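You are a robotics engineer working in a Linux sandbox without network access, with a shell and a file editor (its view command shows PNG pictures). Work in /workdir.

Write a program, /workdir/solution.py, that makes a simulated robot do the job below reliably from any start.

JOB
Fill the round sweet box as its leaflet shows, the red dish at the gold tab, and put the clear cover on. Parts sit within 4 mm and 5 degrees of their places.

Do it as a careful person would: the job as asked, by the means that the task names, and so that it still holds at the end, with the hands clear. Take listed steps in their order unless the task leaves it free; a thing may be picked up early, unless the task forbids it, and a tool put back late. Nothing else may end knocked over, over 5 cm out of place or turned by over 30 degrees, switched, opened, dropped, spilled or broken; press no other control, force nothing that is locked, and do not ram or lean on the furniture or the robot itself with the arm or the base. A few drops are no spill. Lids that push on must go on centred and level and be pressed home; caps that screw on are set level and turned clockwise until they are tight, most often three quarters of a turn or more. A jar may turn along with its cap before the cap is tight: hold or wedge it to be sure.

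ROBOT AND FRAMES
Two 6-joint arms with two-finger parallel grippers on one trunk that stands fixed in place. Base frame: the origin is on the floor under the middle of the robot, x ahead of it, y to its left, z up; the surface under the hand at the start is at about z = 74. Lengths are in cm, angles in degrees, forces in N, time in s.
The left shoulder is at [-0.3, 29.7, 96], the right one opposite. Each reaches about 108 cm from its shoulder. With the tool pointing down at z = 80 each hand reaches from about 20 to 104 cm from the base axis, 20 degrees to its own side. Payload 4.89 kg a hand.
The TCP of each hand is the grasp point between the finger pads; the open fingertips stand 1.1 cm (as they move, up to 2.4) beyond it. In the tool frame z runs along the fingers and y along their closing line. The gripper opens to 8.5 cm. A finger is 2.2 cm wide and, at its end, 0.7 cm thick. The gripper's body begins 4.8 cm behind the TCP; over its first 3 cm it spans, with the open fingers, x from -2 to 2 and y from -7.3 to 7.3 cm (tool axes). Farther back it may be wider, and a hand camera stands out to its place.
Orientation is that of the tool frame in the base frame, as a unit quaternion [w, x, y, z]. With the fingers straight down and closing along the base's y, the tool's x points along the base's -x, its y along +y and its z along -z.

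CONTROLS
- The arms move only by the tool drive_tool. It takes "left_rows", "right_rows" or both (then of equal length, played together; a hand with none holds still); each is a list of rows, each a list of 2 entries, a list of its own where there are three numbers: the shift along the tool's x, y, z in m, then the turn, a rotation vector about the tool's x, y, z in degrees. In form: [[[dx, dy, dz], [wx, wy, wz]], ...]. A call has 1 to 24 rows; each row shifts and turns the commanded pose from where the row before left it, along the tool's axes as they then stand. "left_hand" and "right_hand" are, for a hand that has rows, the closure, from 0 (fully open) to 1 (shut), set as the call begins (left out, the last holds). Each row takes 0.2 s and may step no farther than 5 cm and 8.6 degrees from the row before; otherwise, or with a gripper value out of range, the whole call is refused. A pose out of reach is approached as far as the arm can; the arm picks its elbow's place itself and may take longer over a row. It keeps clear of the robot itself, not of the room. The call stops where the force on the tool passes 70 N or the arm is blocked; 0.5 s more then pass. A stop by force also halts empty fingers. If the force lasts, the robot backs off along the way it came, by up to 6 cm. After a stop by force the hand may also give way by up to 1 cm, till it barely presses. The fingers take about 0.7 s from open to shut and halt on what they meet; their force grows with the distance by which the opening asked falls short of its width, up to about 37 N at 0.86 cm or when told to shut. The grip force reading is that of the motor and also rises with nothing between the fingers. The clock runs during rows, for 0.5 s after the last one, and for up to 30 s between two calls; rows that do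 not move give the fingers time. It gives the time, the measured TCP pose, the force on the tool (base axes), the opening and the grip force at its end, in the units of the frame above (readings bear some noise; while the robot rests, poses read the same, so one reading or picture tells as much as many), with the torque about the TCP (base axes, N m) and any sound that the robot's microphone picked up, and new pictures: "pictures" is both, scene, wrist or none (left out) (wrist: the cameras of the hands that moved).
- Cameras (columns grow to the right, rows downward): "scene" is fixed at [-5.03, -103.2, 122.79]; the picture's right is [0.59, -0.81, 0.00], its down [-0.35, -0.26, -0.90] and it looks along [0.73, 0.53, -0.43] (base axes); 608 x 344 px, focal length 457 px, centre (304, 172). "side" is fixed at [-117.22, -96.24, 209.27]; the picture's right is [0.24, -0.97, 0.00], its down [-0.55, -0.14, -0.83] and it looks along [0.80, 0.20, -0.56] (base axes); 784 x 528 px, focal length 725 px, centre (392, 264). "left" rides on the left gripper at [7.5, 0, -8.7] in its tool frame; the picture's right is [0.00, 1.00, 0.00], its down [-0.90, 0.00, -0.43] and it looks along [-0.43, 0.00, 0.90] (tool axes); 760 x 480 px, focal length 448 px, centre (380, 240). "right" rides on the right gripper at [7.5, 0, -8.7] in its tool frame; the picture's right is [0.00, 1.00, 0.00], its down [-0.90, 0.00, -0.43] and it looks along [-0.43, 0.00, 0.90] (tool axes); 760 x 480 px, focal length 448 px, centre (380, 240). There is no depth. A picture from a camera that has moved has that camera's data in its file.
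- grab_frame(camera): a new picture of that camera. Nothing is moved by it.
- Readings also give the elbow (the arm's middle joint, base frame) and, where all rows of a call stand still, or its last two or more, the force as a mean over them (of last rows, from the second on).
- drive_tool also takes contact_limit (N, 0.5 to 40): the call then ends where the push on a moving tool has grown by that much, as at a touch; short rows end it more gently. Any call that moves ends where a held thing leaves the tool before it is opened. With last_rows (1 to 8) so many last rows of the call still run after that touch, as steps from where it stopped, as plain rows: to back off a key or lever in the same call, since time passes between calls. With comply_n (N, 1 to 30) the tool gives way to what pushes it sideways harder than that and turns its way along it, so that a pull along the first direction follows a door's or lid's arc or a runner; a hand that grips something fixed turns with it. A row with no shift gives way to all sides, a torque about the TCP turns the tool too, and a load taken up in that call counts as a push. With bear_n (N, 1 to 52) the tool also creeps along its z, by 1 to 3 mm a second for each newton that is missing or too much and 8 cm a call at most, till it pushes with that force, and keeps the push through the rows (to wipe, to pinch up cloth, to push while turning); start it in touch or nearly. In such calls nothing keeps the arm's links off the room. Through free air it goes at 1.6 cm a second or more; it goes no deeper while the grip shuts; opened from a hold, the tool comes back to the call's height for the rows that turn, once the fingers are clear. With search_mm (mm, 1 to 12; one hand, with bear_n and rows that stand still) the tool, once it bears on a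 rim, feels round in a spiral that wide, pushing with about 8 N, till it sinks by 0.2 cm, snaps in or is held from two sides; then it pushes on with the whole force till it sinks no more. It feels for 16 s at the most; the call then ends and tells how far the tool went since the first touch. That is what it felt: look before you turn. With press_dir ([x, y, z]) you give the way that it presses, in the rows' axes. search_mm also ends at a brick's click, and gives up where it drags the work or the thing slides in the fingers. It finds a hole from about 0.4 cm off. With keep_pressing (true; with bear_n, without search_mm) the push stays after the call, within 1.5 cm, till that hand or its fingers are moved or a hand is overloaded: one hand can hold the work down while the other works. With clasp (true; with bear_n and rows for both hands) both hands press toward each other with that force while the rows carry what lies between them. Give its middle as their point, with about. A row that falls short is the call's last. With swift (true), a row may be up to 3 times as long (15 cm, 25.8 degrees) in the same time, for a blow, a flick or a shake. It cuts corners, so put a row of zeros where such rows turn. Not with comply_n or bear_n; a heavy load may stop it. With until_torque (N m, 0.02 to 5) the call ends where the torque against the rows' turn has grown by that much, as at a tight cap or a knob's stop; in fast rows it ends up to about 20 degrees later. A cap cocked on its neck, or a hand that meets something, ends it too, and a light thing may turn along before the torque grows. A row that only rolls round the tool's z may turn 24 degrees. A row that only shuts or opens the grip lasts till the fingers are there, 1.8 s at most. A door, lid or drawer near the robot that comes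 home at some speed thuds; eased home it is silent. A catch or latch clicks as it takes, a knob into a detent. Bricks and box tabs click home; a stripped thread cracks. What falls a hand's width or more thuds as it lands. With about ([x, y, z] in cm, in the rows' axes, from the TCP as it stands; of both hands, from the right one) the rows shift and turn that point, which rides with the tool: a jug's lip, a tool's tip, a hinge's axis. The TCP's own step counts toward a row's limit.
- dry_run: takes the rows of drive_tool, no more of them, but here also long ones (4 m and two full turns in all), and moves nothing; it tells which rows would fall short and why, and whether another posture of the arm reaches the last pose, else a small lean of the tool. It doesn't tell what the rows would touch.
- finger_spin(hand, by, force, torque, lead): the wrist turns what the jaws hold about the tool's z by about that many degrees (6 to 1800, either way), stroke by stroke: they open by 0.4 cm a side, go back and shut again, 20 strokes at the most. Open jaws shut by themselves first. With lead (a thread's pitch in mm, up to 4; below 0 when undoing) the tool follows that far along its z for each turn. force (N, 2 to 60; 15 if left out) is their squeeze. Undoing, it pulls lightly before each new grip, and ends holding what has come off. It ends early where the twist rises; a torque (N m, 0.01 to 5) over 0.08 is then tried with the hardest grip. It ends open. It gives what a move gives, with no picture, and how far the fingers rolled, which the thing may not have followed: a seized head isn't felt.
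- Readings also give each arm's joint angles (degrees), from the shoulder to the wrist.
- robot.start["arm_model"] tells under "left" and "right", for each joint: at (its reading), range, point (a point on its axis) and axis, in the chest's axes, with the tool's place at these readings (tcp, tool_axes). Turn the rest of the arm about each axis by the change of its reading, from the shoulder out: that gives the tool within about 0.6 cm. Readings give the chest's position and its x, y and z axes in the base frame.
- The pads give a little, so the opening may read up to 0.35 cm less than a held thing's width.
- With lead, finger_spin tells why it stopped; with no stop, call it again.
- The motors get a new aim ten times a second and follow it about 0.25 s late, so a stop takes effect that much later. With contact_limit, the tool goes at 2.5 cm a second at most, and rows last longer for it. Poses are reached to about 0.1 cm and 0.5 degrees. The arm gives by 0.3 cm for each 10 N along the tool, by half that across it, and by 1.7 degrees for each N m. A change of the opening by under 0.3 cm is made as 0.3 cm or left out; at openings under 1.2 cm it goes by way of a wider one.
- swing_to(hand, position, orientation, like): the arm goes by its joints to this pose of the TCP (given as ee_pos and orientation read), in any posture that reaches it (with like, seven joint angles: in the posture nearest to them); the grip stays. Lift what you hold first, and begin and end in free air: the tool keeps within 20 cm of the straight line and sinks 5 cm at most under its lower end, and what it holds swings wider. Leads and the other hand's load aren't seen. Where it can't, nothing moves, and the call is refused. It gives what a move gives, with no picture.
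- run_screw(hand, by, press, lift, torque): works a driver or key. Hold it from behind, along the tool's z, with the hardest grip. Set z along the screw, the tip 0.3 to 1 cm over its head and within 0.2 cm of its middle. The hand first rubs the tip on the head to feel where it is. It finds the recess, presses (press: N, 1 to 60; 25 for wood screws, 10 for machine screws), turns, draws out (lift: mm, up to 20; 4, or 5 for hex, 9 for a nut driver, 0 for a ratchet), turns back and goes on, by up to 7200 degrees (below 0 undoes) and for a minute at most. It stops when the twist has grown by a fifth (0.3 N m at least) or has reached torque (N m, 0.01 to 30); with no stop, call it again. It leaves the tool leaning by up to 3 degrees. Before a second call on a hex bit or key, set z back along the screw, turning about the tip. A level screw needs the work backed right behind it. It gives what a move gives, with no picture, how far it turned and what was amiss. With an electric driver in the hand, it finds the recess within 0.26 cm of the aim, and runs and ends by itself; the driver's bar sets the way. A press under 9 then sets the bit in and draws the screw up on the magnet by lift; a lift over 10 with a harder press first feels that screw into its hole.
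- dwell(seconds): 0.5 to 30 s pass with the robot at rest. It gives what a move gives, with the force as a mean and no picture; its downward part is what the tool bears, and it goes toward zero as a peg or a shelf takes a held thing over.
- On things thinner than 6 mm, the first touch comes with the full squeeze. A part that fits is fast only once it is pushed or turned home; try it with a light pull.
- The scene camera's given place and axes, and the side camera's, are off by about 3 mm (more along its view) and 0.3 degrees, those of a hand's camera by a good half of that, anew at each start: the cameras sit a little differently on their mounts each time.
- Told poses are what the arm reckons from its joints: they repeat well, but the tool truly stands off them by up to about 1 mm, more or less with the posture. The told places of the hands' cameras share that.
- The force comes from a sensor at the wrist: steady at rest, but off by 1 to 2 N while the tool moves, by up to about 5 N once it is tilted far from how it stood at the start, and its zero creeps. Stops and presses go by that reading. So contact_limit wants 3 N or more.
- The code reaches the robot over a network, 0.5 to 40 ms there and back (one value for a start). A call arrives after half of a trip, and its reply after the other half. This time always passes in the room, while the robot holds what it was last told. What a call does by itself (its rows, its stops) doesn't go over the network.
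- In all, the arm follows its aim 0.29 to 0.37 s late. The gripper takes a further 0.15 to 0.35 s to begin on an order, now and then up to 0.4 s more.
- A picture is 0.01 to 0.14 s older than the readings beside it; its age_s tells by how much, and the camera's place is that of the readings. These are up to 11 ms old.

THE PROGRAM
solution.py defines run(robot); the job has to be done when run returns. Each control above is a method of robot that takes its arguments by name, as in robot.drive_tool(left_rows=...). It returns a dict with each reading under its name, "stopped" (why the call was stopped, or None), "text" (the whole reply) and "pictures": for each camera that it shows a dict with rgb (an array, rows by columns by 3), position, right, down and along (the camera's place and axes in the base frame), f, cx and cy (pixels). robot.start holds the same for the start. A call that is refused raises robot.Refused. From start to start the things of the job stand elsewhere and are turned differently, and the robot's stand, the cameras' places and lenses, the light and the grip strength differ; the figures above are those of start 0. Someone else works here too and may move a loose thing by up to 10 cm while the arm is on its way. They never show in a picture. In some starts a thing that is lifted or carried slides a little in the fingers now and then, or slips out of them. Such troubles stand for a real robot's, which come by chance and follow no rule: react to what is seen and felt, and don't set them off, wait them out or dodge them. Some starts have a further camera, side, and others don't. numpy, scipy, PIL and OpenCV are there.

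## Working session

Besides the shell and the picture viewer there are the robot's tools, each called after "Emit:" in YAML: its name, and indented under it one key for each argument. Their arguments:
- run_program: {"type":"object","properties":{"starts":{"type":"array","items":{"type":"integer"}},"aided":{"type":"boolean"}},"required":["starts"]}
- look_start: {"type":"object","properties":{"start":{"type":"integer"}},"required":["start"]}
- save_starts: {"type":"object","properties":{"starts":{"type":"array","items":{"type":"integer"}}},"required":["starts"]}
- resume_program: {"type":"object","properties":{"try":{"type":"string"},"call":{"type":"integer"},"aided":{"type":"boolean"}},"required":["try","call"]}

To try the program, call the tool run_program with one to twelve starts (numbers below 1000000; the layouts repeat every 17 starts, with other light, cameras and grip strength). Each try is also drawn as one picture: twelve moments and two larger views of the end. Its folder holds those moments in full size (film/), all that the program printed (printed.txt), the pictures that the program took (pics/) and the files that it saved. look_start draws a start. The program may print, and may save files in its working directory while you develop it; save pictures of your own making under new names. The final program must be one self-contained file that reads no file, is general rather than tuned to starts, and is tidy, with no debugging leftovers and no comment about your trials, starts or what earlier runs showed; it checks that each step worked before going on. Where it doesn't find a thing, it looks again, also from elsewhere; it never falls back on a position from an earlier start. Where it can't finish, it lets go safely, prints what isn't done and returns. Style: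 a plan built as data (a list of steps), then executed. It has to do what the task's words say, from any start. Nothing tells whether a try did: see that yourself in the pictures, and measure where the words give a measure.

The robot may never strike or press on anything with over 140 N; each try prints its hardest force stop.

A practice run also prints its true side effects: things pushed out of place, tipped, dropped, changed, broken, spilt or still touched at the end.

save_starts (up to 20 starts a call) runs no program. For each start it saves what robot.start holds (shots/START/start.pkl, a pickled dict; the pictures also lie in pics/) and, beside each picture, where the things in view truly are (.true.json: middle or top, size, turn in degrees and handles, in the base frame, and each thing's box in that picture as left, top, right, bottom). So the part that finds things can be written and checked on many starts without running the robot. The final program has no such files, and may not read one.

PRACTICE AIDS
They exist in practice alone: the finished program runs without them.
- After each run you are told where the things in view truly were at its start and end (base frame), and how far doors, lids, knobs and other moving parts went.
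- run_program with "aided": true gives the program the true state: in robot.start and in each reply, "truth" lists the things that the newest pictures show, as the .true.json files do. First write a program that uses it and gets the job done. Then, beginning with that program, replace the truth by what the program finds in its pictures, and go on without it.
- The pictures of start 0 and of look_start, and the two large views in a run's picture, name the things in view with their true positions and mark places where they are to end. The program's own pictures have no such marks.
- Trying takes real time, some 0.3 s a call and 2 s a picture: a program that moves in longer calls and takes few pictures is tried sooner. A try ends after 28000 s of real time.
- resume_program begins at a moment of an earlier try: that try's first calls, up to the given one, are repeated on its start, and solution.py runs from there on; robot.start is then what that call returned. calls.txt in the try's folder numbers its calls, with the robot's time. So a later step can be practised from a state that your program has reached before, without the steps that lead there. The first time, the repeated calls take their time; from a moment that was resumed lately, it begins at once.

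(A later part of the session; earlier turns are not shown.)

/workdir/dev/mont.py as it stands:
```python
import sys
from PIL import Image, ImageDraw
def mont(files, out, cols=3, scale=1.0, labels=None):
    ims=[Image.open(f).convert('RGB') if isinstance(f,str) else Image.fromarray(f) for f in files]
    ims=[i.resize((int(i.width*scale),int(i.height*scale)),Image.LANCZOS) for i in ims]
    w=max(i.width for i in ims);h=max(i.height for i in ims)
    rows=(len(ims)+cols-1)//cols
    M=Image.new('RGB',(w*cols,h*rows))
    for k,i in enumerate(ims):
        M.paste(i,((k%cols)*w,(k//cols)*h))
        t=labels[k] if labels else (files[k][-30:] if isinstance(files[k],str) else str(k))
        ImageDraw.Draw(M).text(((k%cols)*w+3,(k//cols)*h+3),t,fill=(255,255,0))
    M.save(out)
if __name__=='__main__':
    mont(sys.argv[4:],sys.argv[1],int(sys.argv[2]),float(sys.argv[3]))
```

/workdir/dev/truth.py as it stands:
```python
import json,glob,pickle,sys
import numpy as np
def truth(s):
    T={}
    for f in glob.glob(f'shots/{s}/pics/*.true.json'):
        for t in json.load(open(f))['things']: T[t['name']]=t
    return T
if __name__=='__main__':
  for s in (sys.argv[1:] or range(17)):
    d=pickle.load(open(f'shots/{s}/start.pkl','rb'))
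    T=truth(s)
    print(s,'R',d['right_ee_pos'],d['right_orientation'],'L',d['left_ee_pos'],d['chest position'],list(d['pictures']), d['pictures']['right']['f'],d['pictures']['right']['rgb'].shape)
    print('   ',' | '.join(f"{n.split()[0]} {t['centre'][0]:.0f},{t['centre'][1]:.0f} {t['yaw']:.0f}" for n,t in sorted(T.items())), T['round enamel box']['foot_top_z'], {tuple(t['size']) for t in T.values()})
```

View /workdir/dev/m1.png

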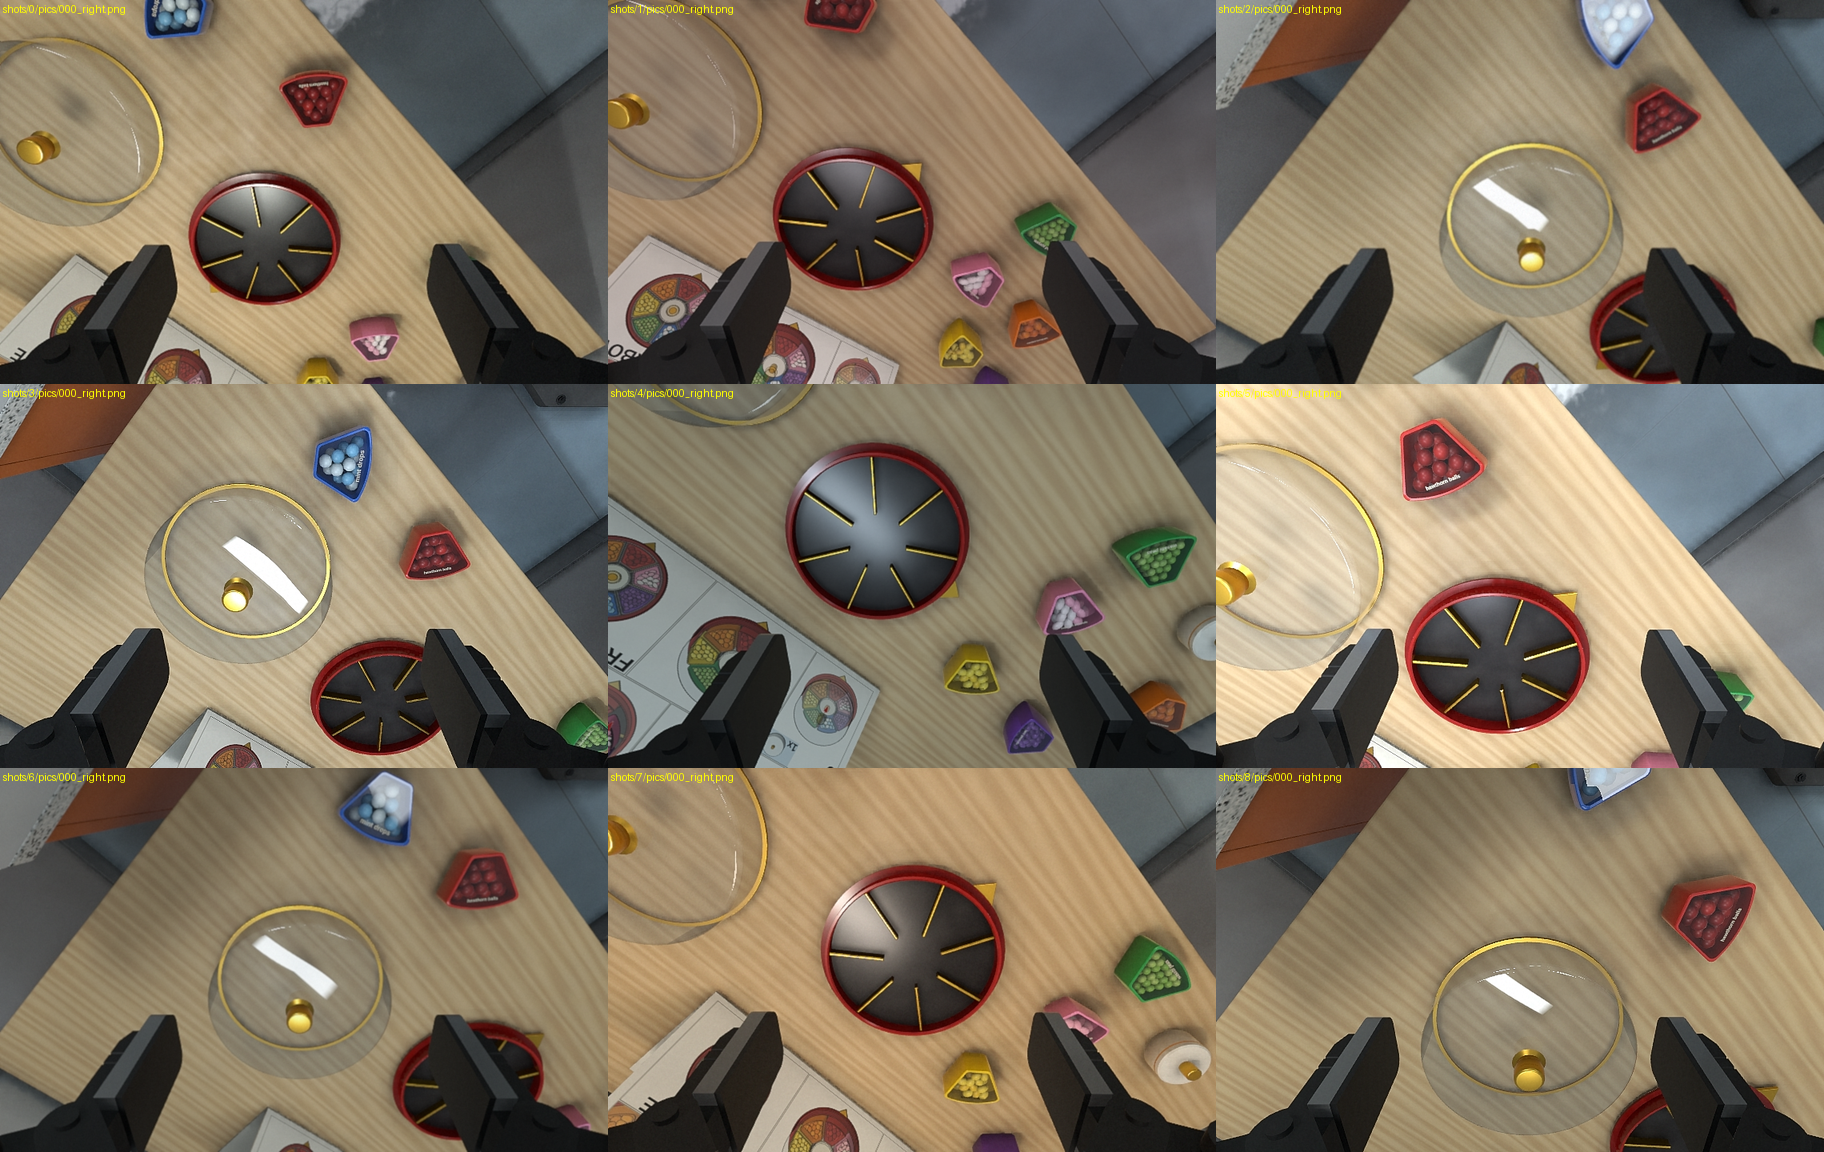

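View /workdir/dev/m2.png

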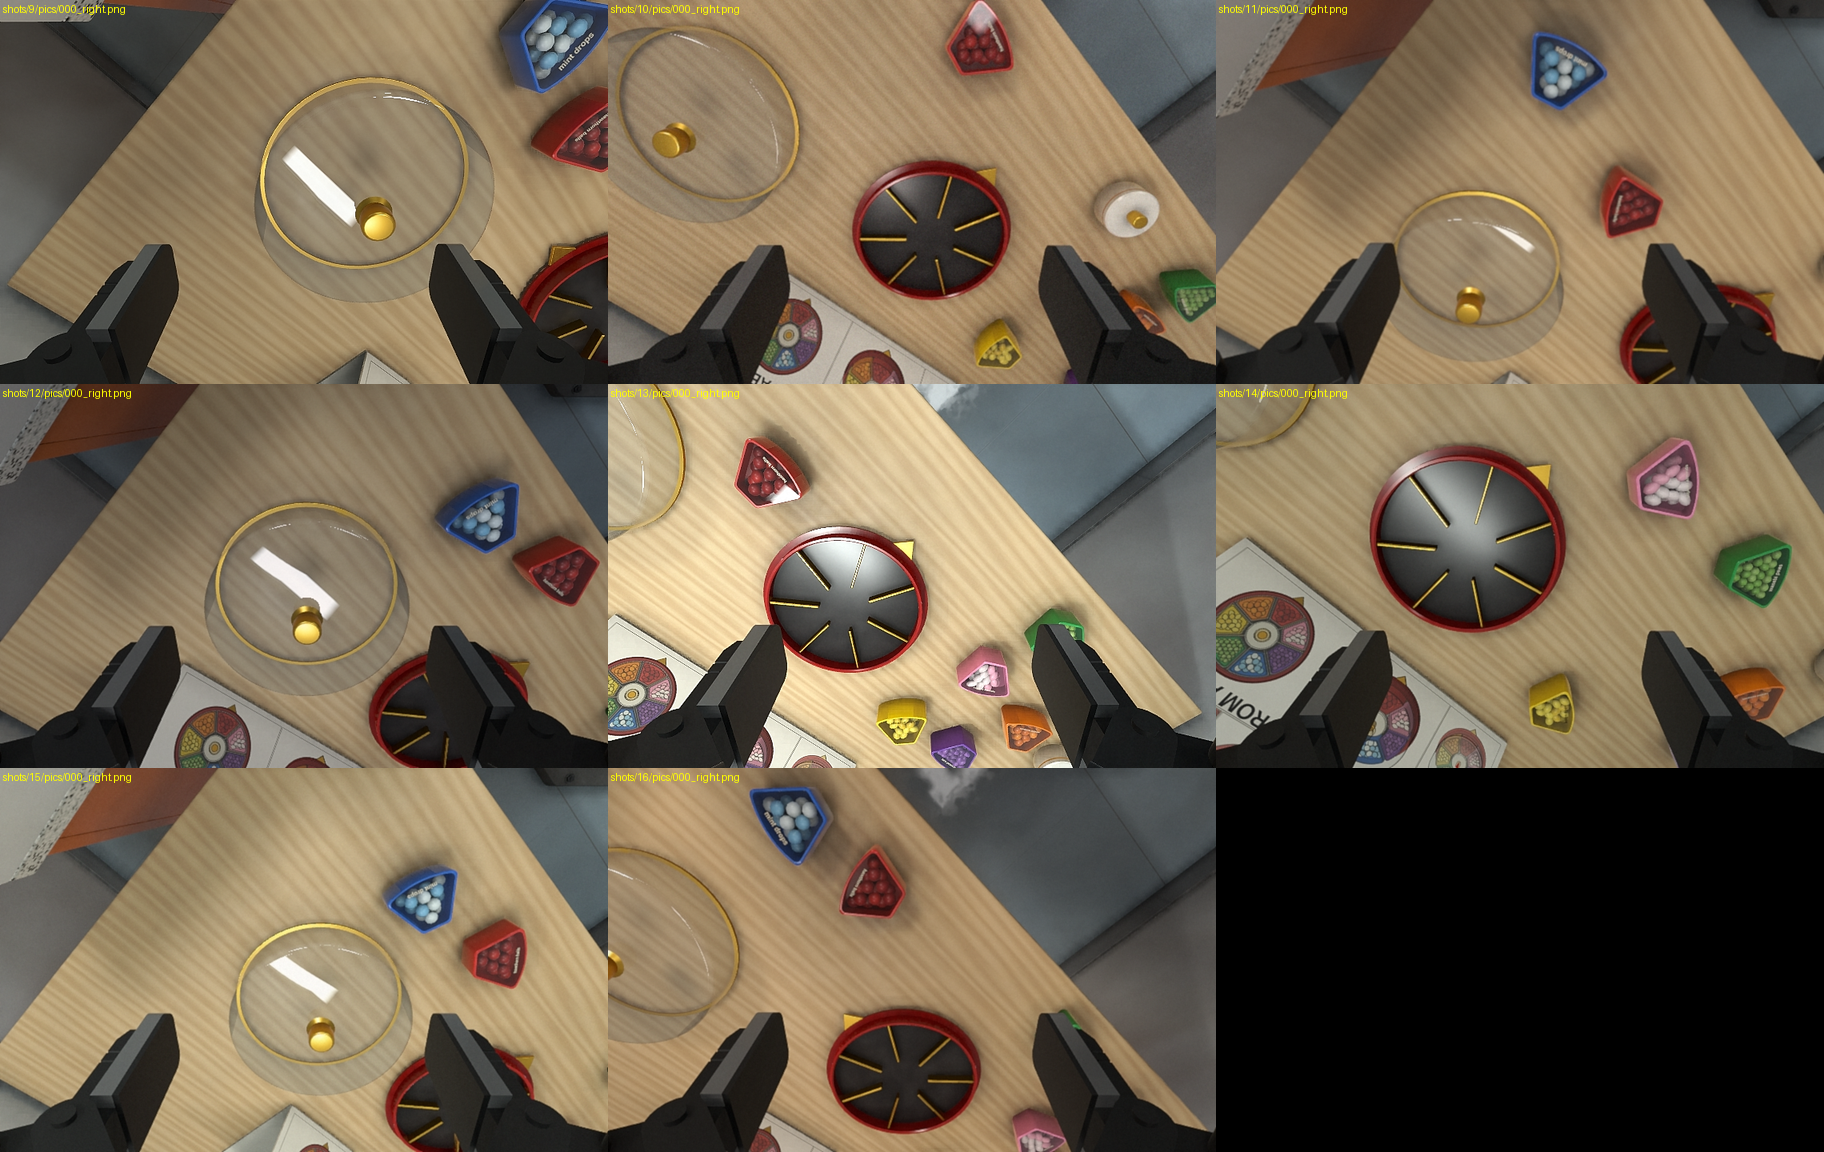

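```bash
cd /workdir; sed -i "s/{t\['yaw'\]:.0f}/{t.get('yaw',999):.0f}/; s/{tuple(t\['size'\]) for t in T.values()}/{tuple(t.get('size',())) for t in T.values()}/" dev/truth.py; python3 dev/truth.py; cat shots/2/pics/000_scene.true.json
```

```text
0 R [41.33, -50.56, 108.11] [-0.001, 0.001, 1.0, 0.0] L [56.03, 1.39, 108.53] [-0.01, 0.01, 95.99] ['scene', 'right', 'left', 'side'] 448.5 (480, 760, 3)
    blue 33,-63 -21 | clear 46,-78 -133 | green 66,-30 129 | orange 79,-19 33 | pink 79,-40 -81 | purple 93,-38 97 | red 42,-49 -84 | round 63,-56 46 | white 92,-20 107 | yellow 88,-48 91 [74.0, 76.3] {(6.4, 6.4, 5.3), (7.3, 5.6, 3.8), (21.2, 23.0, 2.3), (20.6, 20.6, 8.6)}
1 R [46.08, -48.18, 107.09] [0.0, 0.0, 1.0, 0.0] L [38.31, -6.24, 108.57] [0.0, 0.0, 96.0] ['scene', 'right', 'left', 'side'] 448.5 (480, 760, 3)
    blue 32,-64 -15 | clear 47,-76 -133 | green 63,-31 56 | orange 80,-31 111 | pink 71,-39 43 | purple 95,-35 -13 | red 37,-55 -34 | round 63,-55 -136 | white 83,-17 11 | yellow 84,-41 -24 [74.0, 76.3] {(6.4, 6.4, 5.3), (7.3, 5.6, 3.8), (21.2, 23.0, 2.3), (20.6, 20.6, 8.6)}
2 R [30.73, -75.04, 104.71] [0.0, -0.001, 1.0, 0.0] L [56.05, 0.62, 103.15] [-0.0, -0.01, 96.0] ['scene', 'right', 'left', 'side'] 448.5 (480, 760, 3)
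    blue 23,-66 32 | clear 46,-74 144 | green 65,-29 -103 | orange 82,-24 -157 | pink 72,-40 -40 | purple 99,-32 -19 | red 32,-61 122 | round 64,-55 44 | spray 18,-105 -30 | spray 14,-104 999 | white 71,-18 -56 | yellow 85,-40 175 [74.0, 76.3] {(6.4, 6.4, 5.3), (21.2, 23.0, 2.3), (7.3, 5.6, 3.8), (20.6, 20.6, 8.6), (11.1, 5.8, 27.0), ()}
3 R [29.22, -76.74, 106.24] [0.0, 0.001, 1.0, 0.0] L [46.79, -7.79, 105.59] [-0.0, 0.01, 95.98] ['scene', 'right', 'left', 'side'] 448.5 (480, 760, 3)
    blue 27,-73 174 | clear 40,-84 -137 | green 66,-34 -14 | orange 89,-29 -71 | pink 71,-45 -90 | price -5,-86 999 | price 4,-90 -45 | purple 80,-38 116 | red 37,-62 102 | round 61,-64 -140 | white 76,-25 35 | yellow 88,-52 -104 [74.0, 76.3] {(3.6, 4.0, 4.3), (6.4, 6.4, 5.3), (21.2, 23.0, 2.3), (7.3, 5.6, 3.8), (20.6, 20.6, 8.6), ()}
4 R [57.99, -54.79, 105.33] [0.0, 0.0, 1.0, 0.0] L [56.07, 0.04, 102.26] [0.0, -0.02, 96.0] ['scene', 'right', 'left', 'side'] 448.5 (480, 760, 3)
    blue 33,-57 94 | clear 42,-73 -134 | green 66,-28 -72 | orange 89,-20 74 | pink 72,-36 107 | purple 94,-38 -20 | red 43,-50 166 | round 65,-58 142 | sweet 80,-81 -134 | white 76,-17 -143 | yellow 82,-47 86 [74.0, 76.3] {(6.4, 6.4, 5.3), (21.2, 23.0, 2.3), (7.3, 5.6, 3.8), (42.0, 19.3, 26.5), (20.6, 20.6, 8.6)}
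5 R [43.68, -50.3, 98.75] [0.0, 0.0, 1.0, 0.0] L [60.43, 0.32, 98.24] [-0.02, 0.0, 95.99] ['scene', 'right', 'left', 'side'] 448.5 (480, 760, 3)
    blue 29,-66 66 | clear 50,-74 -37 | green 67,-28 147 | orange 87,-26 127 | pink 81,-32 149 | purple 94,-40 -121 | red 40,-57 111 | round 62,-52 -134 | white 77,-20 -20 | yellow 85,-48 -37 [74.0, 76.3] {(6.4, 6.4, 5.3), (7.3, 5.6, 3.8), (21.2, 23.0, 2.3), (20.6, 20.6, 8.6)}
6 R [32.02, -77.0, 105.0] [0.0, 0.0, 1.0, 0.0] L [55.99, -2.29, 99.47] [-0.01, 0.0, 95.99] ['scene', 'right', 'left', 'side'] 448.5 (480, 760, 3)
    blue 26,-70 67 | clear 47,-78 -30 | green 63,-28 2 | orange 81,-30 149 | pink 71,-38 -50 | purple 95,-42 -51 | red 33,-59 96 | round 62,-53 -135 | spray 18,-105 -30 | spray 14,-104 999 | white 78,-15 13 | yellow 83,-44 -31 [74.0, 76.3] {(6.4, 6.4, 5.3), (21.2, 23.0, 2.3), (7.3, 5.6, 3.8), (20.6, 20.6, 8.6), (11.1, 5.8, 27.0), ()}
7 R [52.79, -54.16, 103.31] [0.0, -0.001, 1.0, 0.0] L [55.98, -2.42, 104.28] [-0.0, -0.0, 96.0] ['scene', 'right', 'left', 'side'] 448.5 (480, 760, 3)
    blue 29,-67 152 | clear 49,-79 42 | green 64,-27 -134 | orange 86,-30 44 | pink 71,-35 123 | purple 95,-41 156 | red 39,-62 -149 | round 62,-53 -135 | white 76,-20 132 | yellow 80,-46 84 [74.0, 76.3] {(6.4, 6.4, 5.3), (7.3, 5.6, 3.8), (21.2, 23.0, 2.3), (20.6, 20.6, 8.6)}
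8 R [30.49, -76.58, 98.13] [0.0, 0.0, 1.0, 0.0] L [56.01, -1.55, 102.35] [-0.01, -0.01, 95.98] ['scene', 'right', 'left', 'side'] 448.5 (480, 760, 3)
    blue 21,-70 3 | clear 46,-76 125 | green 59,-31 119 | orange 84,-28 -107 | pink 73,-32 -158 | purple 87,-40 -45 | red 33,-61 165 | round 64,-54 -133 | spray 18,-105 -30 | white 76,-18 103 | yellow 79,-45 43 [74.0, 76.3] {(6.4, 6.4, 5.3), (21.2, 23.0, 2.3), (7.3, 5.6, 3.8), (20.6, 20.6, 8.6), (11.1, 5.8, 27.0)}
9 R [38.36, -88.17, 98.52] [0.0, -0.001, 1.0, 0.0] L [55.92, 3.72, 98.41] [0.01, -0.01, 96.01] ['scene', 'right', 'left', 'side'] 448.5 (480, 760, 3)
    blue 32,-69 146 | clear 46,-82 35 | green 71,-27 128 | orange 93,-25 -23 | pink 69,-37 -52 | purple 84,-30 -41 | red 40,-63 -41 | round 61,-53 -43 | spray 18,-105 -30 | spray 14,-104 999 | white 77,-17 85 | yellow 82,-49 -54 [74.0, 76.3] {(6.4, 6.4, 5.3), (21.2, 23.0, 2.3), (7.3, 5.6, 3.8), (20.6, 20.6, 8.6), (11.1, 5.8, 27.0), ()}
10 R [45.0, -60.29, 106.9] [0.001, -0.001, 1.0, -0.001] L [56.04, -1.61, 97.78] [-0.01, -0.01, 96.0] ['scene', 'right', 'left', 'side'] 448.5 (480, 760, 3)
    blue 28,-68 103 | clear 48,-84 155 | green 72,-21 33 | orange 77,-28 -131 | pink 72,-38 139 | purple 92,-32 178 | red 40,-54 -148 | round 63,-57 -129 | white 59,-34 -68 | yellow 83,-47 -31 [74.0, 76.3] {(6.4, 6.4, 5.3), (7.3, 5.6, 3.8), (21.2, 23.0, 2.3), (20.6, 20.6, 8.6)}
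11 R [30.9, -77.82, 101.82] [-0.001, -0.002, 1.0, 0.0] L [56.06, -0.3, 102.54] [0.01, -0.01, 96.0] ['scene', 'right', 'left', 'side'] 448.5 (480, 760, 3)
    blue 28,-74 -117 | clear 51,-83 -43 | green 70,-31 131 | orange 76,-20 -112 | pink 80,-35 -130 | purple 89,-38 56 | red 41,-66 -6 | round 64,-53 -132 | spray 18,-105 -30 | spray 14,-104 999 | white 50,-38 -65 | yellow 87,-50 118 [74.0, 76.3] {(6.4, 6.4, 5.3), (21.2, 23.0, 2.3), (7.3, 5.6, 3.8), (20.6, 20.6, 8.6), (11.1, 5.8, 27.0), ()}
12 R [32.08, -77.73, 101.76] [0.0, 0.0, 1.0, 0.0] L [55.67, -6.59, 102.86] [0.02, 0.0, 96.01] ['scene', 'right', 'left', 'side'] 448.5 (480, 760, 3)
    blue 35,-60 -54 | clear 44,-77 -134 | green 63,-33 -68 | orange 72,-26 -128 | pink 72,-40 -147 | price -5,-79 999 | price 4,-83 -45 | purple 86,-31 -86 | red 40,-51 54 | round 62,-58 -137 | spray 18,-105 -30 | spray 14,-104 999 | white 88,-18 -117 | yellow 87,-47 -161 [74.0, 76.3] {(3.6, 4.0, 4.3), (6.4, 6.4, 5.3), (21.2, 23.0, 2.3), (7.3, 5.6, 3.8), (20.6, 20.6, 8.6), (11.1, 5.8, 27.0), ()}
13 R [46.82, -45.25, 106.13] [0.001, 0.0, 1.0, 0.0] L [55.6, -6.79, 106.83] [0.01, -0.03, 96.01] ['scene', 'right', 'left', 'side'] 448.5 (480, 760, 3)
    blue 32,-63 -107 | clear 42,-80 -47 | green 67,-26 77 | orange 84,-29 -106 | pink 73,-35 75 | purple 88,-38 46 | red 46,-60 -142 | round 62,-53 -135 | white 92,-22 76 | yellow 82,-47 -84 [74.0, 76.3] {(6.4, 6.4, 5.3), (7.3, 5.6, 3.8), (21.2, 23.0, 2.3), (20.6, 20.6, 8.6)}
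14 R [59.92, -52.27, 102.54] [0.0, 0.0, 1.0, 0.0] L [56.05, 2.75, 104.34] [-0.01, 0.01, 96.0] ['scene', 'right', 'left', 'side'] 448.5 (480, 760, 3)
    blue 25,-74 176 | clear 46,-80 -139 | green 68,-28 177 | orange 86,-23 -71 | pink 59,-39 -166 | purple 97,-28 -94 | red 43,-59 48 | round 66,-57 -134 | sweet 88,-75 -139 | white 82,-11 115 | yellow 88,-48 -174 [74.0, 76.3] {(6.4, 6.4, 5.3), (21.2, 23.0, 2.3), (7.3, 5.6, 3.8), (42.0, 19.3, 26.5), (20.6, 20.6, 8.6)}
15 R [30.91, -77.54, 104.14] [0.0, 0.0, 1.0, 0.0] L [46.51, -9.14, 100.54] [-0.0, 0.0, 96.01] ['scene', 'right', 'left', 'side'] 448.5 (480, 760, 3)
    blue 34,-65 -62 | clear 48,-76 -45 | green 58,-32 -147 | orange 85,-30 -145 | pink 72,-39 -134 | purple 88,-41 -117 | red 40,-56 -173 | round 64,-54 -135 | spray 18,-105 -30 | white 72,-26 -158 | yellow 84,-51 126 [74.0, 76.3] {(6.4, 6.4, 5.3), (21.2, 23.0, 2.3), (7.3, 5.6, 3.8), (20.6, 20.6, 8.6), (11.1, 5.8, 27.0)}
16 R [36.39, -52.35, 103.53] [0.0, 0.0, 1.0, 0.0] L [56.03, -0.94, 102.94] [0.01, -0.0, 96.02] ['scene', 'right', 'left', 'side'] 448.5 (480, 760, 3)
    blue 31,-63 28 | clear 45,-83 -115 | green 58,-33 -153 | orange 83,-31 139 | pink 74,-34 130 | purple 91,-27 147 | red 38,-56 -31 | round 64,-54 -53 | white 71,-23 159 | yellow 84,-48 -98 [74.0, 76.3] {(6.4, 6.4, 5.3), (7.3, 5.6, 3.8), (21.2, 23.0, 2.3), (20.6, 20.6, 8.6)}
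{"time_s": 0.0, "things": [{"name": "round enamel box", "centre": [64.3, -54.8, 75.1], "size": [21.2, 23.0, 2.3], "yaw": 44.0, "tilt": 0, "foot_top_z": [74.0, 76.3], "box": [287, 186, 397, 239]}, {"name": "red sweet dish", "centre": [32.1, -60.9, 75.9], "size": [7.3, 5.6, 3.8], "yaw": 122.0, "tilt": 0, "foot_top_z": [74.0, 77.8], "box": [200, 255, 244, 296]}, {"name": "orange sweet dish", "centre": [82.4, -23.7, 75.9], "size": [7.3, 5.6, 3.8], "yaw": -157.0, "tilt": 0, "foot_top_z": [74.0, 77.8], "box": [304, 138, 327, 158]}, {"name": "yellow sweet dish", "centre": [85.3, -39.8, 75.9], "size": [7.3, 5.6, 3.8], "yaw": 175.0, "tilt": 0, "foot_top_z": [74.0, 77.8], "box": [348, 151, 376, 174]}, {"name": "green sweet dish", "centre": [64.9, -28.8, 75.9], "size": [7.3, 5.6, 3.8], "yaw": -103.0, "tilt": 0, "foot_top_z": [74.0, 77.8], "box": [262, 158, 287, 182]}, {"name": "blue sweet dish", "centre": [23.2, -66.0, 75.9], "size": [7.3, 5.6, 3.8], "yaw": 32.0, "tilt": 0, "foot_top_z": [74.0, 77.8], "box": [158, 292, 206, 308]}, {"name": "purple sweet dish", "centre": [99.1, -31.6, 75.9], "size": [7.3, 5.6, 3.8], "yaw": -19.0, "tilt": 0, "foot_top_z": [74.0, 77.8], "box": [369, 134, 394, 154]}, {"name": "pink sweet dish", "centre": [71.9, -39.7, 75.9], "size": [7.3, 5.6, 3.8], "yaw": -40.0, "tilt": 0, "foot_top_z": [74.0, 77.8], "box": [308, 164, 339, 187]}, {"name": "white centre pot", "centre": [71.2, -17.9, 76.6], "size": [6.4, 6.4, 5.3], "yaw": -56.0, "tilt": 0, "foot_top_z": [74.0, 79.3], "box": [260, 143, 283, 159]}, {"name": "clear cover", "centre": [46.0, -73.7, 78.3], "size": [20.6, 20.6, 8.6], "yaw": 144.0, "tilt": 0, "foot_top_z": [74.0, 82.6], "box": [269, 227, 402, 298]}, {"name": "spray bottle trigger", "centre": [14.5, -103.5, 102.5], "handles": [[14.0, -103.2, 102.0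]], "moves": "turns", "axis": [-0.5, -0.87, 0.0], "pivot": [14.9, -103.7, 104.8], "now": -0.0, "shut_open": [0.0, 20.0], "box": [252, 331, 277, 344]}, {"name": "spray bottle", "centre": [17.7, -105.4, 93.5], "size": [11.1, 5.8, 27.0], "yaw": -30.0, "tilt": 0, "foot_top_z": [80.0, 107.0], "box": [224, 268, 410, 344]}]}
```

Emit:
look_start:
  start: 13

```text
time: 0.0
left_ee_pos: [55.6, -6.79, 106.83]
left_orientation: [0.0, 0.0, 1.0, 0.0]
left_ft_force: [0.0, 0.0, 0.0]
left_ft_torque: [0.0, 0.0, 0.0]
left_finger_gap: 8.52
left_grasp_force: 0.2
left_joint angles: [33.4, 26.8, 0.0, 67.5, 94.3, 90.0, 33.4]
left_elbow: [21.59, 30.91, 133.9]
right_ee_pos: [46.82, -45.25, 106.13]
right_orientation: [0.001, 0.0, 1.0, 0.0]
right_ft_force: [0.0, 0.0, 0.0]
right_ft_torque: [0.0, 0.0, 0.0]
right_finger_gap: 8.52
right_grasp_force: 0.0
right_joint angles: [-23.7, -13.5, 0.0, 113.8, 100.4, 89.9, -23.7]
right_elbow: [-2.79, -37.41, 137.3]
chest position: [0.01, -0.03, 96.01]
chest axes: [[1.0, 0.0, 0.0], [0.0, 1.0, 0.0], [0.0, 0.0, 1.0]]
pictures: runs/002_start13/pics/000_scene.png, runs/002_start13/pics/000_right.png, runs/002_start13/pics/000_left.png, runs/002_start13/pics/000_side.png
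```

View /workdir/runs/002_start13/pics/000_scene.png

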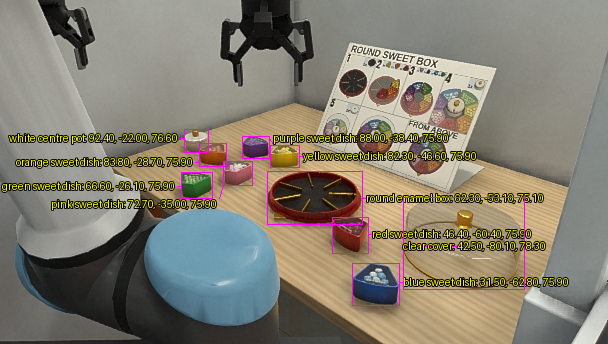

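```bash
cd /workdir; python3 -c "
from PIL import Image
i=Image.open('shots/13/pics/000_scene.png').crop((300,30,510,200)).resize((1260,1020),Image.LANCZOS); i.save('dev/a.png')"; python3 dev/mont.py dev/m1.png 3 0.8 shots/{1,2,3,4,5,6,7,8,9}/pics/000_side.png
```

```text
(no output)
```

View /workdir/dev/a.png

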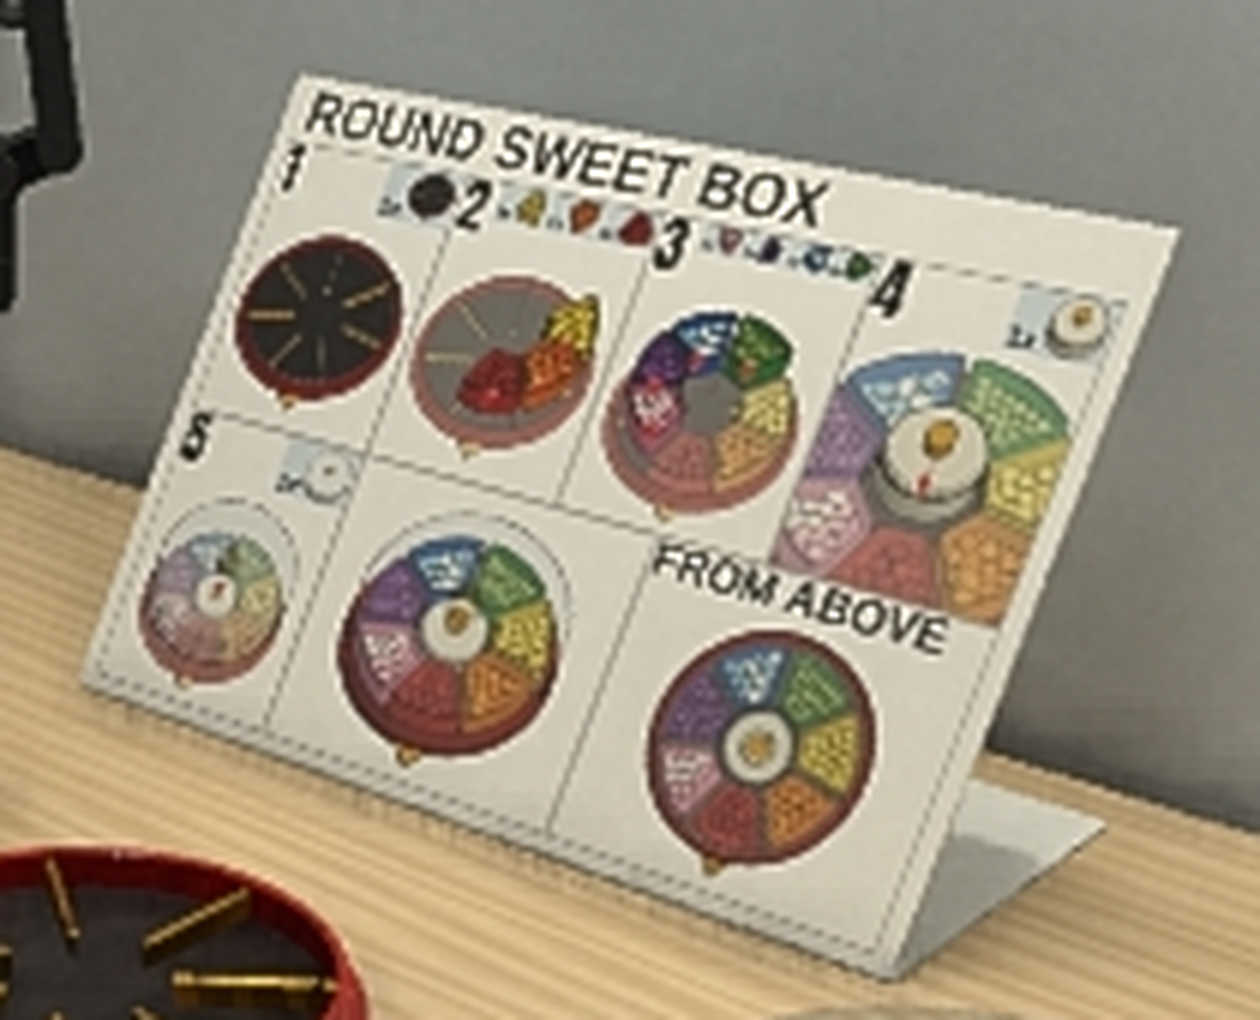

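View /workdir/dev/m1.png

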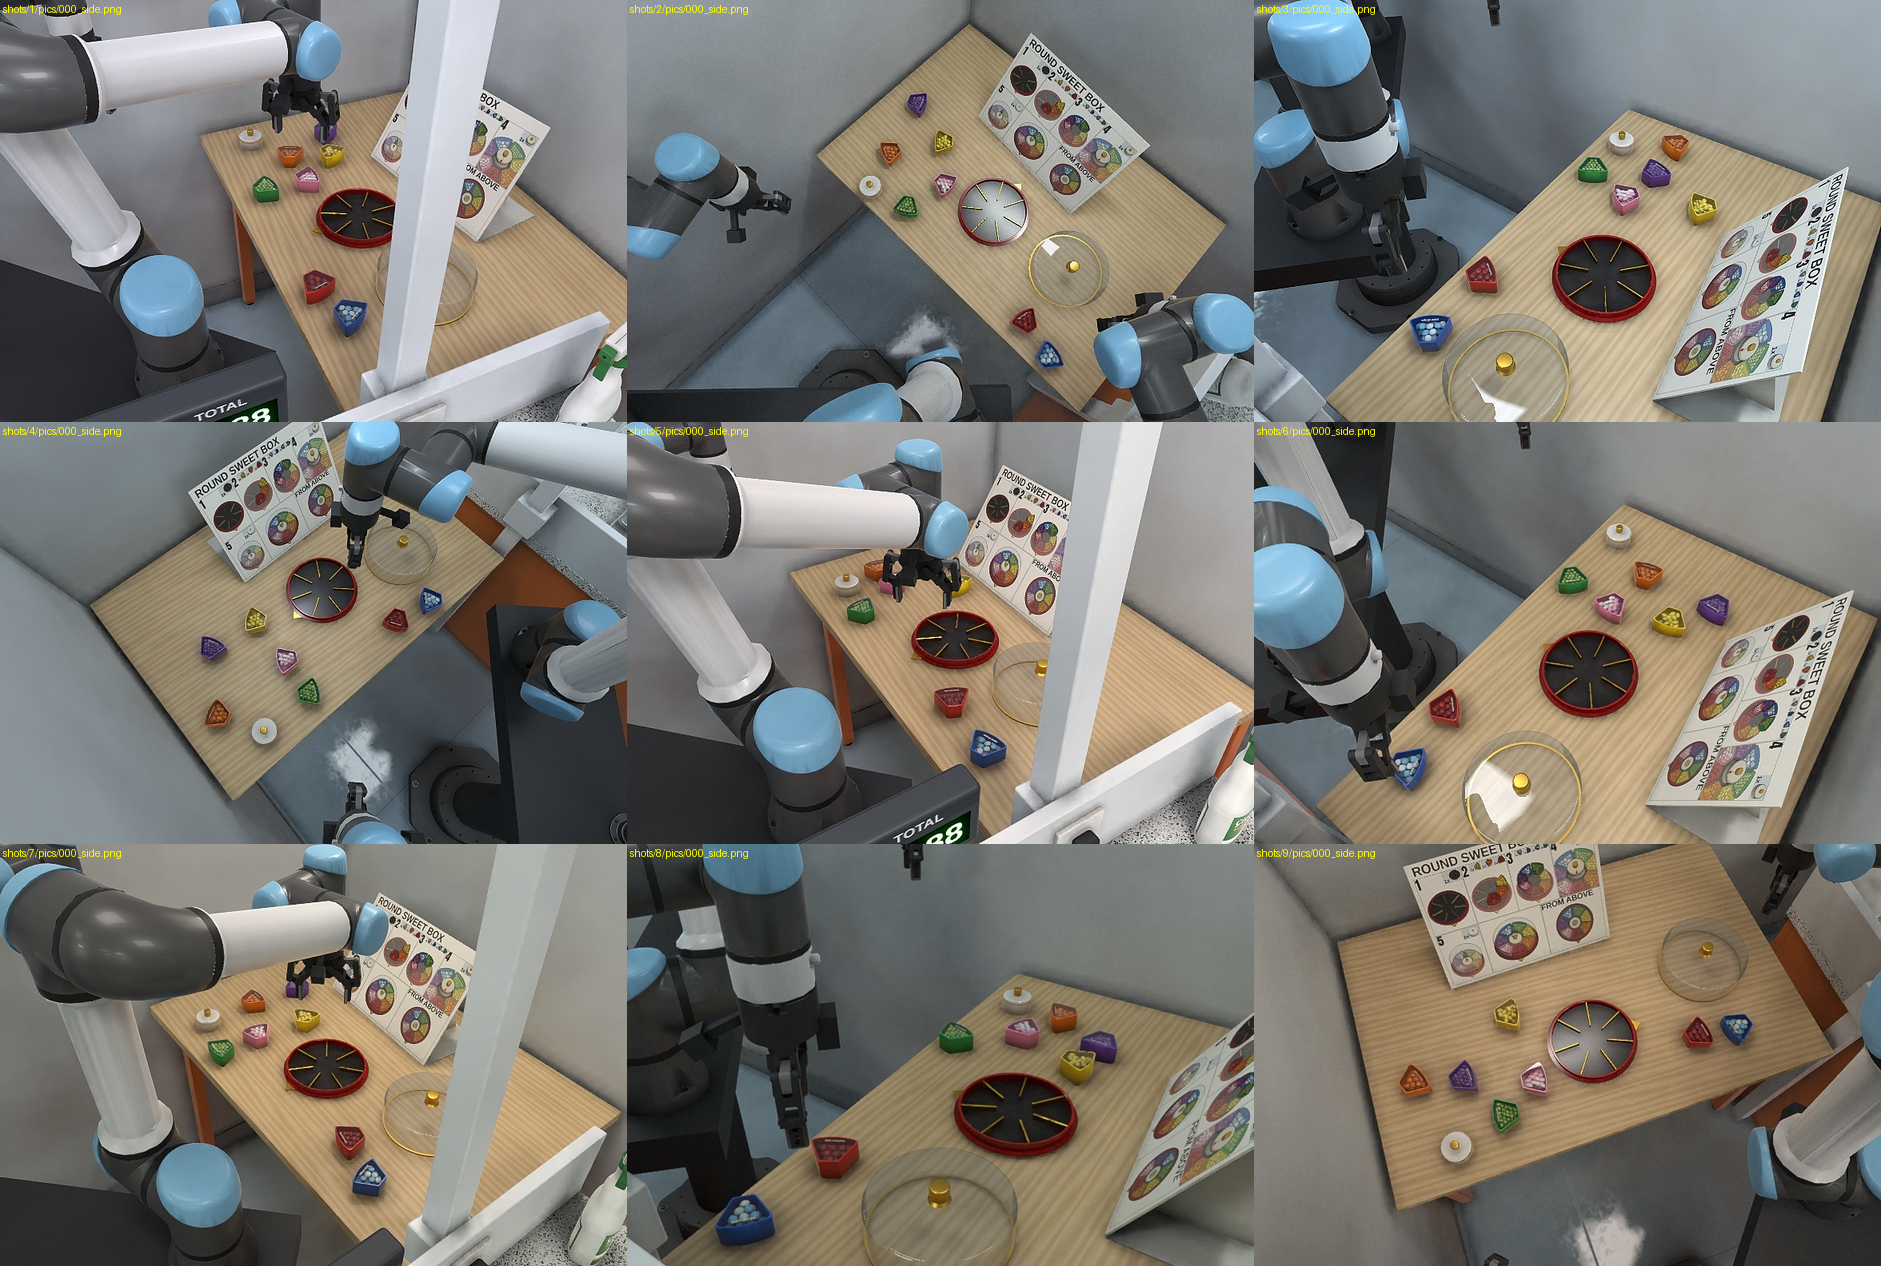

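```bash
cd /workdir; cat > dev/lib0.py <<'E'
import math, pickle
import numpy as np
from scipy.spatial.transform import Rotation as Rot
DOWN=np.diag([-1.,1.,-1.])
def rz(a): return Rot.from_euler('z',a,degrees=True).as_matrix()
def quat_R(q): return Rot.from_quat([q[1],q[2],q[3],q[0]]).as_matrix()
class Arm:
    def __init__(s,robot):
        s.r=robot; s.last=robot.start; s.log=[]
        s.p=np.array(s.last['right_ee_pos']); s.R=quat_R(s.last['right_orientation'])
        M=s.R@DOWN; s.yaw=math.degrees(math.atan2(M[1,0],M[0,0])); s.tilt=np.zeros(3)
    def go(s,p,yaw=None,tilt=(0,0,0),step=4.0,**kw):
        p=np.array(p,float); yaw=s.yaw if yaw is None else yaw; tilt=np.array(tilt,float)
        n=max(1,int(math.ceil(max(np.linalg.norm(p-s.p)/step,(abs(yaw-s.yaw)+np.linalg.norm(tilt-s.tilt))/8))))
        rows=[];p0=s.p.copy()
        for k in range(1,n+1):
            t=k/n; pk=p0+(p-p0)*t
            Rk=Rot.from_rotvec(s.tilt+(tilt-s.tilt)*t,degrees=True).as_matrix()@rz(s.yaw+(yaw-s.yaw)*t)@DOWN
            rows.append([(s.R.T@(pk-s.p)/100).tolist(),Rot.from_matrix(s.R.T@Rk).as_rotvec(degrees=True).tolist()])
            s.p,s.R=pk,Rk
        s.yaw,s.tilt=yaw,tilt
        for i in range(0,n,24):
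            s.last=s.r.drive_tool(right_rows=rows[i:i+24],**kw)
        s.rep('go')
        return s.last
    def rep(s,tag):
        L=s.last
        e=Rot.from_matrix(quat_R(L['right_orientation'])@s.R.T).as_rotvec(degrees=True)
        print(tag,'t',L['time'],'cmd',s.p.round(2),round(s.yaw,1),'err',(np.array(L['right_ee_pos'])-s.p).round(2),e.round(2),'F',L['right_ft_force'],'gap',L['right_finger_gap'],L['right_grasp_force'],'q',L['right_joint angles'],L['stopped'])
    def grip(s,c,n=1):
        s.last=s.r.drive_tool(right_rows=[[[0,0,0],[0,0,0]]]*n,right_hand=c); s.rep('grip')
    def pic(s,tag,cam='right'):
        r=s.r.grab_frame(camera=cam)
        s.log.append((tag,r)); 
        return r
    def save(s):
        pickle.dump([(t,dict(r)) for t,r in s.log],open('log.pkl','wb'))
def T(r,name):
    tr=r['truth']
    if isinstance(tr,dict):
        tr=tr.get('things') or [t for v in tr.values() for t in (v['things'] if isinstance(v,dict) else v)]
    return [t for t in tr if t['name'].startswith(name)][0]
E
cat > dev/exp1.py <<'E'
def run(robot):
    print(str(robot.start['truth'])[:600])
    a=Arm(robot); S=robot.start
    def view(name,c,z,yaw,off,tilt=0):
        # camera looks at c ; off: tcp offset along tool -x
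        d=rz(yaw)@np.array([1.,0,0])
        a.go([c[0]+d[0]*off,c[1]+d[1]*off,z],yaw,tilt=rz(yaw)@np.array([0,tilt,0.]))
        r=a.pic(name); return r
    b=T(S,'round')['centre']
    r=view('box',b,95,0,-3); print(r['text'], r.keys())
    view('box',b,86,0,-2)
    view('box',b,86,-90,-2)
    view('box',b,86,-170,-2)
    view('box',b,86,90,-2)
    view('box',b,80,90,-5)
    view('box',b,86,0,-2)
    c=T(S,'red')['centre']
    for yaw in (0,-90,-180,90): view('red',c,83,yaw,2)
    view('red',c,83,0,-6)
    a.go(a.p+[0,0,8])
    c=T(S,'clear')['centre']
    view('cover',c,92,0,-2);view('cover',c,87,0,-6); view('cover',c,92,-90,-2)
    a.go([55,-58,100],-45,tilt=rz(-45)@np.array([0,-25,0.])); a.pic('leaflet')
    c=T(S,'white')['centre']
    a.go([70,-35,95],0); a.pic('group')
    view('pot',c,84,0,-1); view('pot',c,83,0,-7)
    a.save()
E
cat dev/lib0.py dev/exp1.py > solution.py
```

```text
(no output)
```

Emit:
run_program:
  starts: [0]
  aided: true

```text
start 0: the program ran to its end; ended at 55 s after 41 calls; force stops 0; side effects: none; picture: runs/003_start0/film.png
truly, at the start (base frame, cm): round enamel box middle [62.7, -56.5, 75.1], turned 46.0 degrees; red sweet dish middle [41.8, -49.3, 75.9], turned -84.0 degrees; orange sweet dish middle [78.7, -19.2, 75.9], turned 33.0 degrees; yellow sweet dish middle [88.1, -48.2, 75.9], turned 91.0 degrees; green sweet dish middle [66.0, -29.5, 75.9], turned 129.0 degrees; blue sweet dish middle [32.8, -62.9, 75.9], turned -21.0 degrees; purple sweet dish middle [93.1, -38.1, 75.9], turned 97.0 degrees; pink sweet dish middle [79.0, -39.5, 75.9], turned -81.0 degrees; white centre pot middle [91.6, -20.1, 76.6], turned 107.0 degrees; clear cover middle [45.9, -78.0, 78.3], turned -133.0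 degrees
truly, at the end (base frame, cm): round enamel box middle [62.7, -56.5, 75.1], turned 46.0 degrees; red sweet dish middle [41.8, -49.3, 75.9], turned -84.0 degrees; orange sweet dish middle [78.7, -19.2, 75.9], turned 33.0 degrees; yellow sweet dish middle [88.1, -48.2, 75.9], turned 91.0 degrees; green sweet dish middle [66.0, -29.5, 75.9], turned 129.0 degrees; blue sweet dish middle [32.8, -62.9, 75.9], turned -21.0 degrees; purple sweet dish middle [93.1, -38.1, 75.9], turned 97.0 degrees; pink sweet dish middle [79.0, -39.5, 75.9], turned -81.0 degrees; white centre pot middle [91.6, -20.1, 76.6], turned 107.0 degrees; clear cover middle [45.9, -78.0, 78.3], turned -133.0 degrees
truly, parts that move: spray bottle trigger turns from 0 (shut) to 20 (open) degrees: -0 at the start, -0 to -0 on the way, -0 at the end
89.9, -119.4] None
go t 17.5 cmd [ 62.7 -61.5  80. ] 90 err [-0.02  0.08 -0.03] [ 0.16 -0.   -0.16] F [-1.0, -0.1, -0.1] gap 8.51 0.2 q [-31.9, 30.4, 0.0, 106.2, 136.5, 89.9, -121.8] None
go t 20.5 cmd [ 60.7 -56.5  86. ] 0 err [-0.01 -0.04 -0.01] [-0.11 -0.11 -0.23] F [0.0, -0.8, -0.9] gap 8.51 0.1 q [-28.5, 20.9, 0.0, 109.7, 130.7, 90.1, -28.4] None
go t 22.3 cmd [ 43.8 -49.3  83. ] 0 err [-0.03  0.    0.  ] [-0.11 -0.11  0.  ] F [-0.9, -0.5, -1.2] gap 8.51 0.0 q [-31.3, 3.1, 0.0, 139.8, 143.1, 90.0, -31.3] None
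go t 25.3 cmd [ 41.8 -51.3  83. ] -90 err [-0.05  0.01  0.01] [-0.16 -0.   -0.  ] F [0.3, -0.8, -0.8] gap 8.51 0.0 q [-35.8, 1.1, 0.0, 141.9, 143.0, 90.1, 54.2] None
go t 28.3 cmd [ 39.8 -49.3  83. ] -180 err [-0.04 -0.07  0.  ] [-0.11 -0.11 -0.  ] F [-0.5, -0.3, -1.6] gap 8.51 0.1 q [-35.1, -2.4, 0.0, 145.3, 143.0, 90.0, 144.9] None
go t 36.3 cmd [ 41.8 -47.3  83. ] 90 err [-0.05 -0.02 -0.02] [ 0.32 -0.    0.16] F [0.1, 0.1, -1.0] gap 8.51 0.0 q [-30.4, 0.0, 0.0, 143.0, 142.9, 89.8, -120.6] None
go t 39.4 cmd [ 35.8 -49.3  83. ] 0 err [-0.05 -0.05 -0.03] [ 0.   -0.11  0.11] F [-0.1, -0.2, -1.9] gap 8.51 0.1 q [-39.9, -9.1, 0.0, 151.0, 141.9, 89.9, -40.0] None
go t 40.4 cmd [ 35.8 -49.3  91. ] 0 err [-0.07  0.01  0.05] [-0.11 -0.23  0.23] F [0.0, -0.2, -1.6] gap 8.51 0.0 q [-39.8, -22.6, 0.0, 143.3, 121.0, 89.9, -40.0] None
go t 42.6 cmd [ 43.9 -78.   92. ] 0 err [-0.06 -0.1  -0.07] [ 0.23 -0.11  0.34] F [-1.2, 0.0, -0.8] gap 8.51 0.0 q [-58.6, 10.7, 0.0, 112.8, 123.4, 89.9, -58.8] None
go t 43.6 cmd [ 39.9 -78.   87. ] 0 err [-0.02 -0.02 -0.05] [ 0.   -0.34  0.23] F [-0.1, -0.2, -1.2] gap 8.51 0.0 q [-62.6, 11.7, 0.0, 120.8, 132.6, 89.8, -62.9] None
go t 46.6 cmd [ 45.9 -76.   92. ] -90 err [-0.01 -0.05 -0.06] [-0.    0.16 -0.08] F [-0.5, 0.2, -1.2] gap 8.51 0.0 q [-55.3, 10.9, 0.0, 112.5, 123.3, 90.1, 34.8] None
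go t 49.1 cmd [ 55. -58. 100.] -45 err [-0.1  -0.02  0.05] [0.11 0.07 0.07] F [-1.6, 0.0, -0.1] gap 8.51 0.1 q [-30.3, -2.7, 0.0, 124.4, 145.8, 96.1, 13.3] None
go t 51.7 cmd [ 70. -35.  95.] 0 err [-0.09 -0.02  0.  ] [ 0.    0.11 -0.23] F [-0.7, -0.2, -1.0] gap 8.51 0.1 q [-5.8, 23.6, 0.0, 90.1, 113.6, 90.0, -5.6] None
go t 53.7 cmd [ 90.6 -20.1  84. ] 0 err [-0.14  0.09  0.04] [-0.11  0.23 -0.23] F [-0.7, -0.1, -1.2] gap 8.51 0.0 q [5.8, 62.8, 0.0, 37.8, 100.3, 90.1, 6.0] None
go t 54.7 cmd [ 84.6 -20.1  83. ] 0 err [-0.14  0.02  0.05] [ 0.   -0.11 -0.23] F [-0.1, 0.0, 0.0] gap 8.51 0.0 q [6.2, 52.8, 0.0, 58.8, 111.8, 90.0, 6.4] None
```

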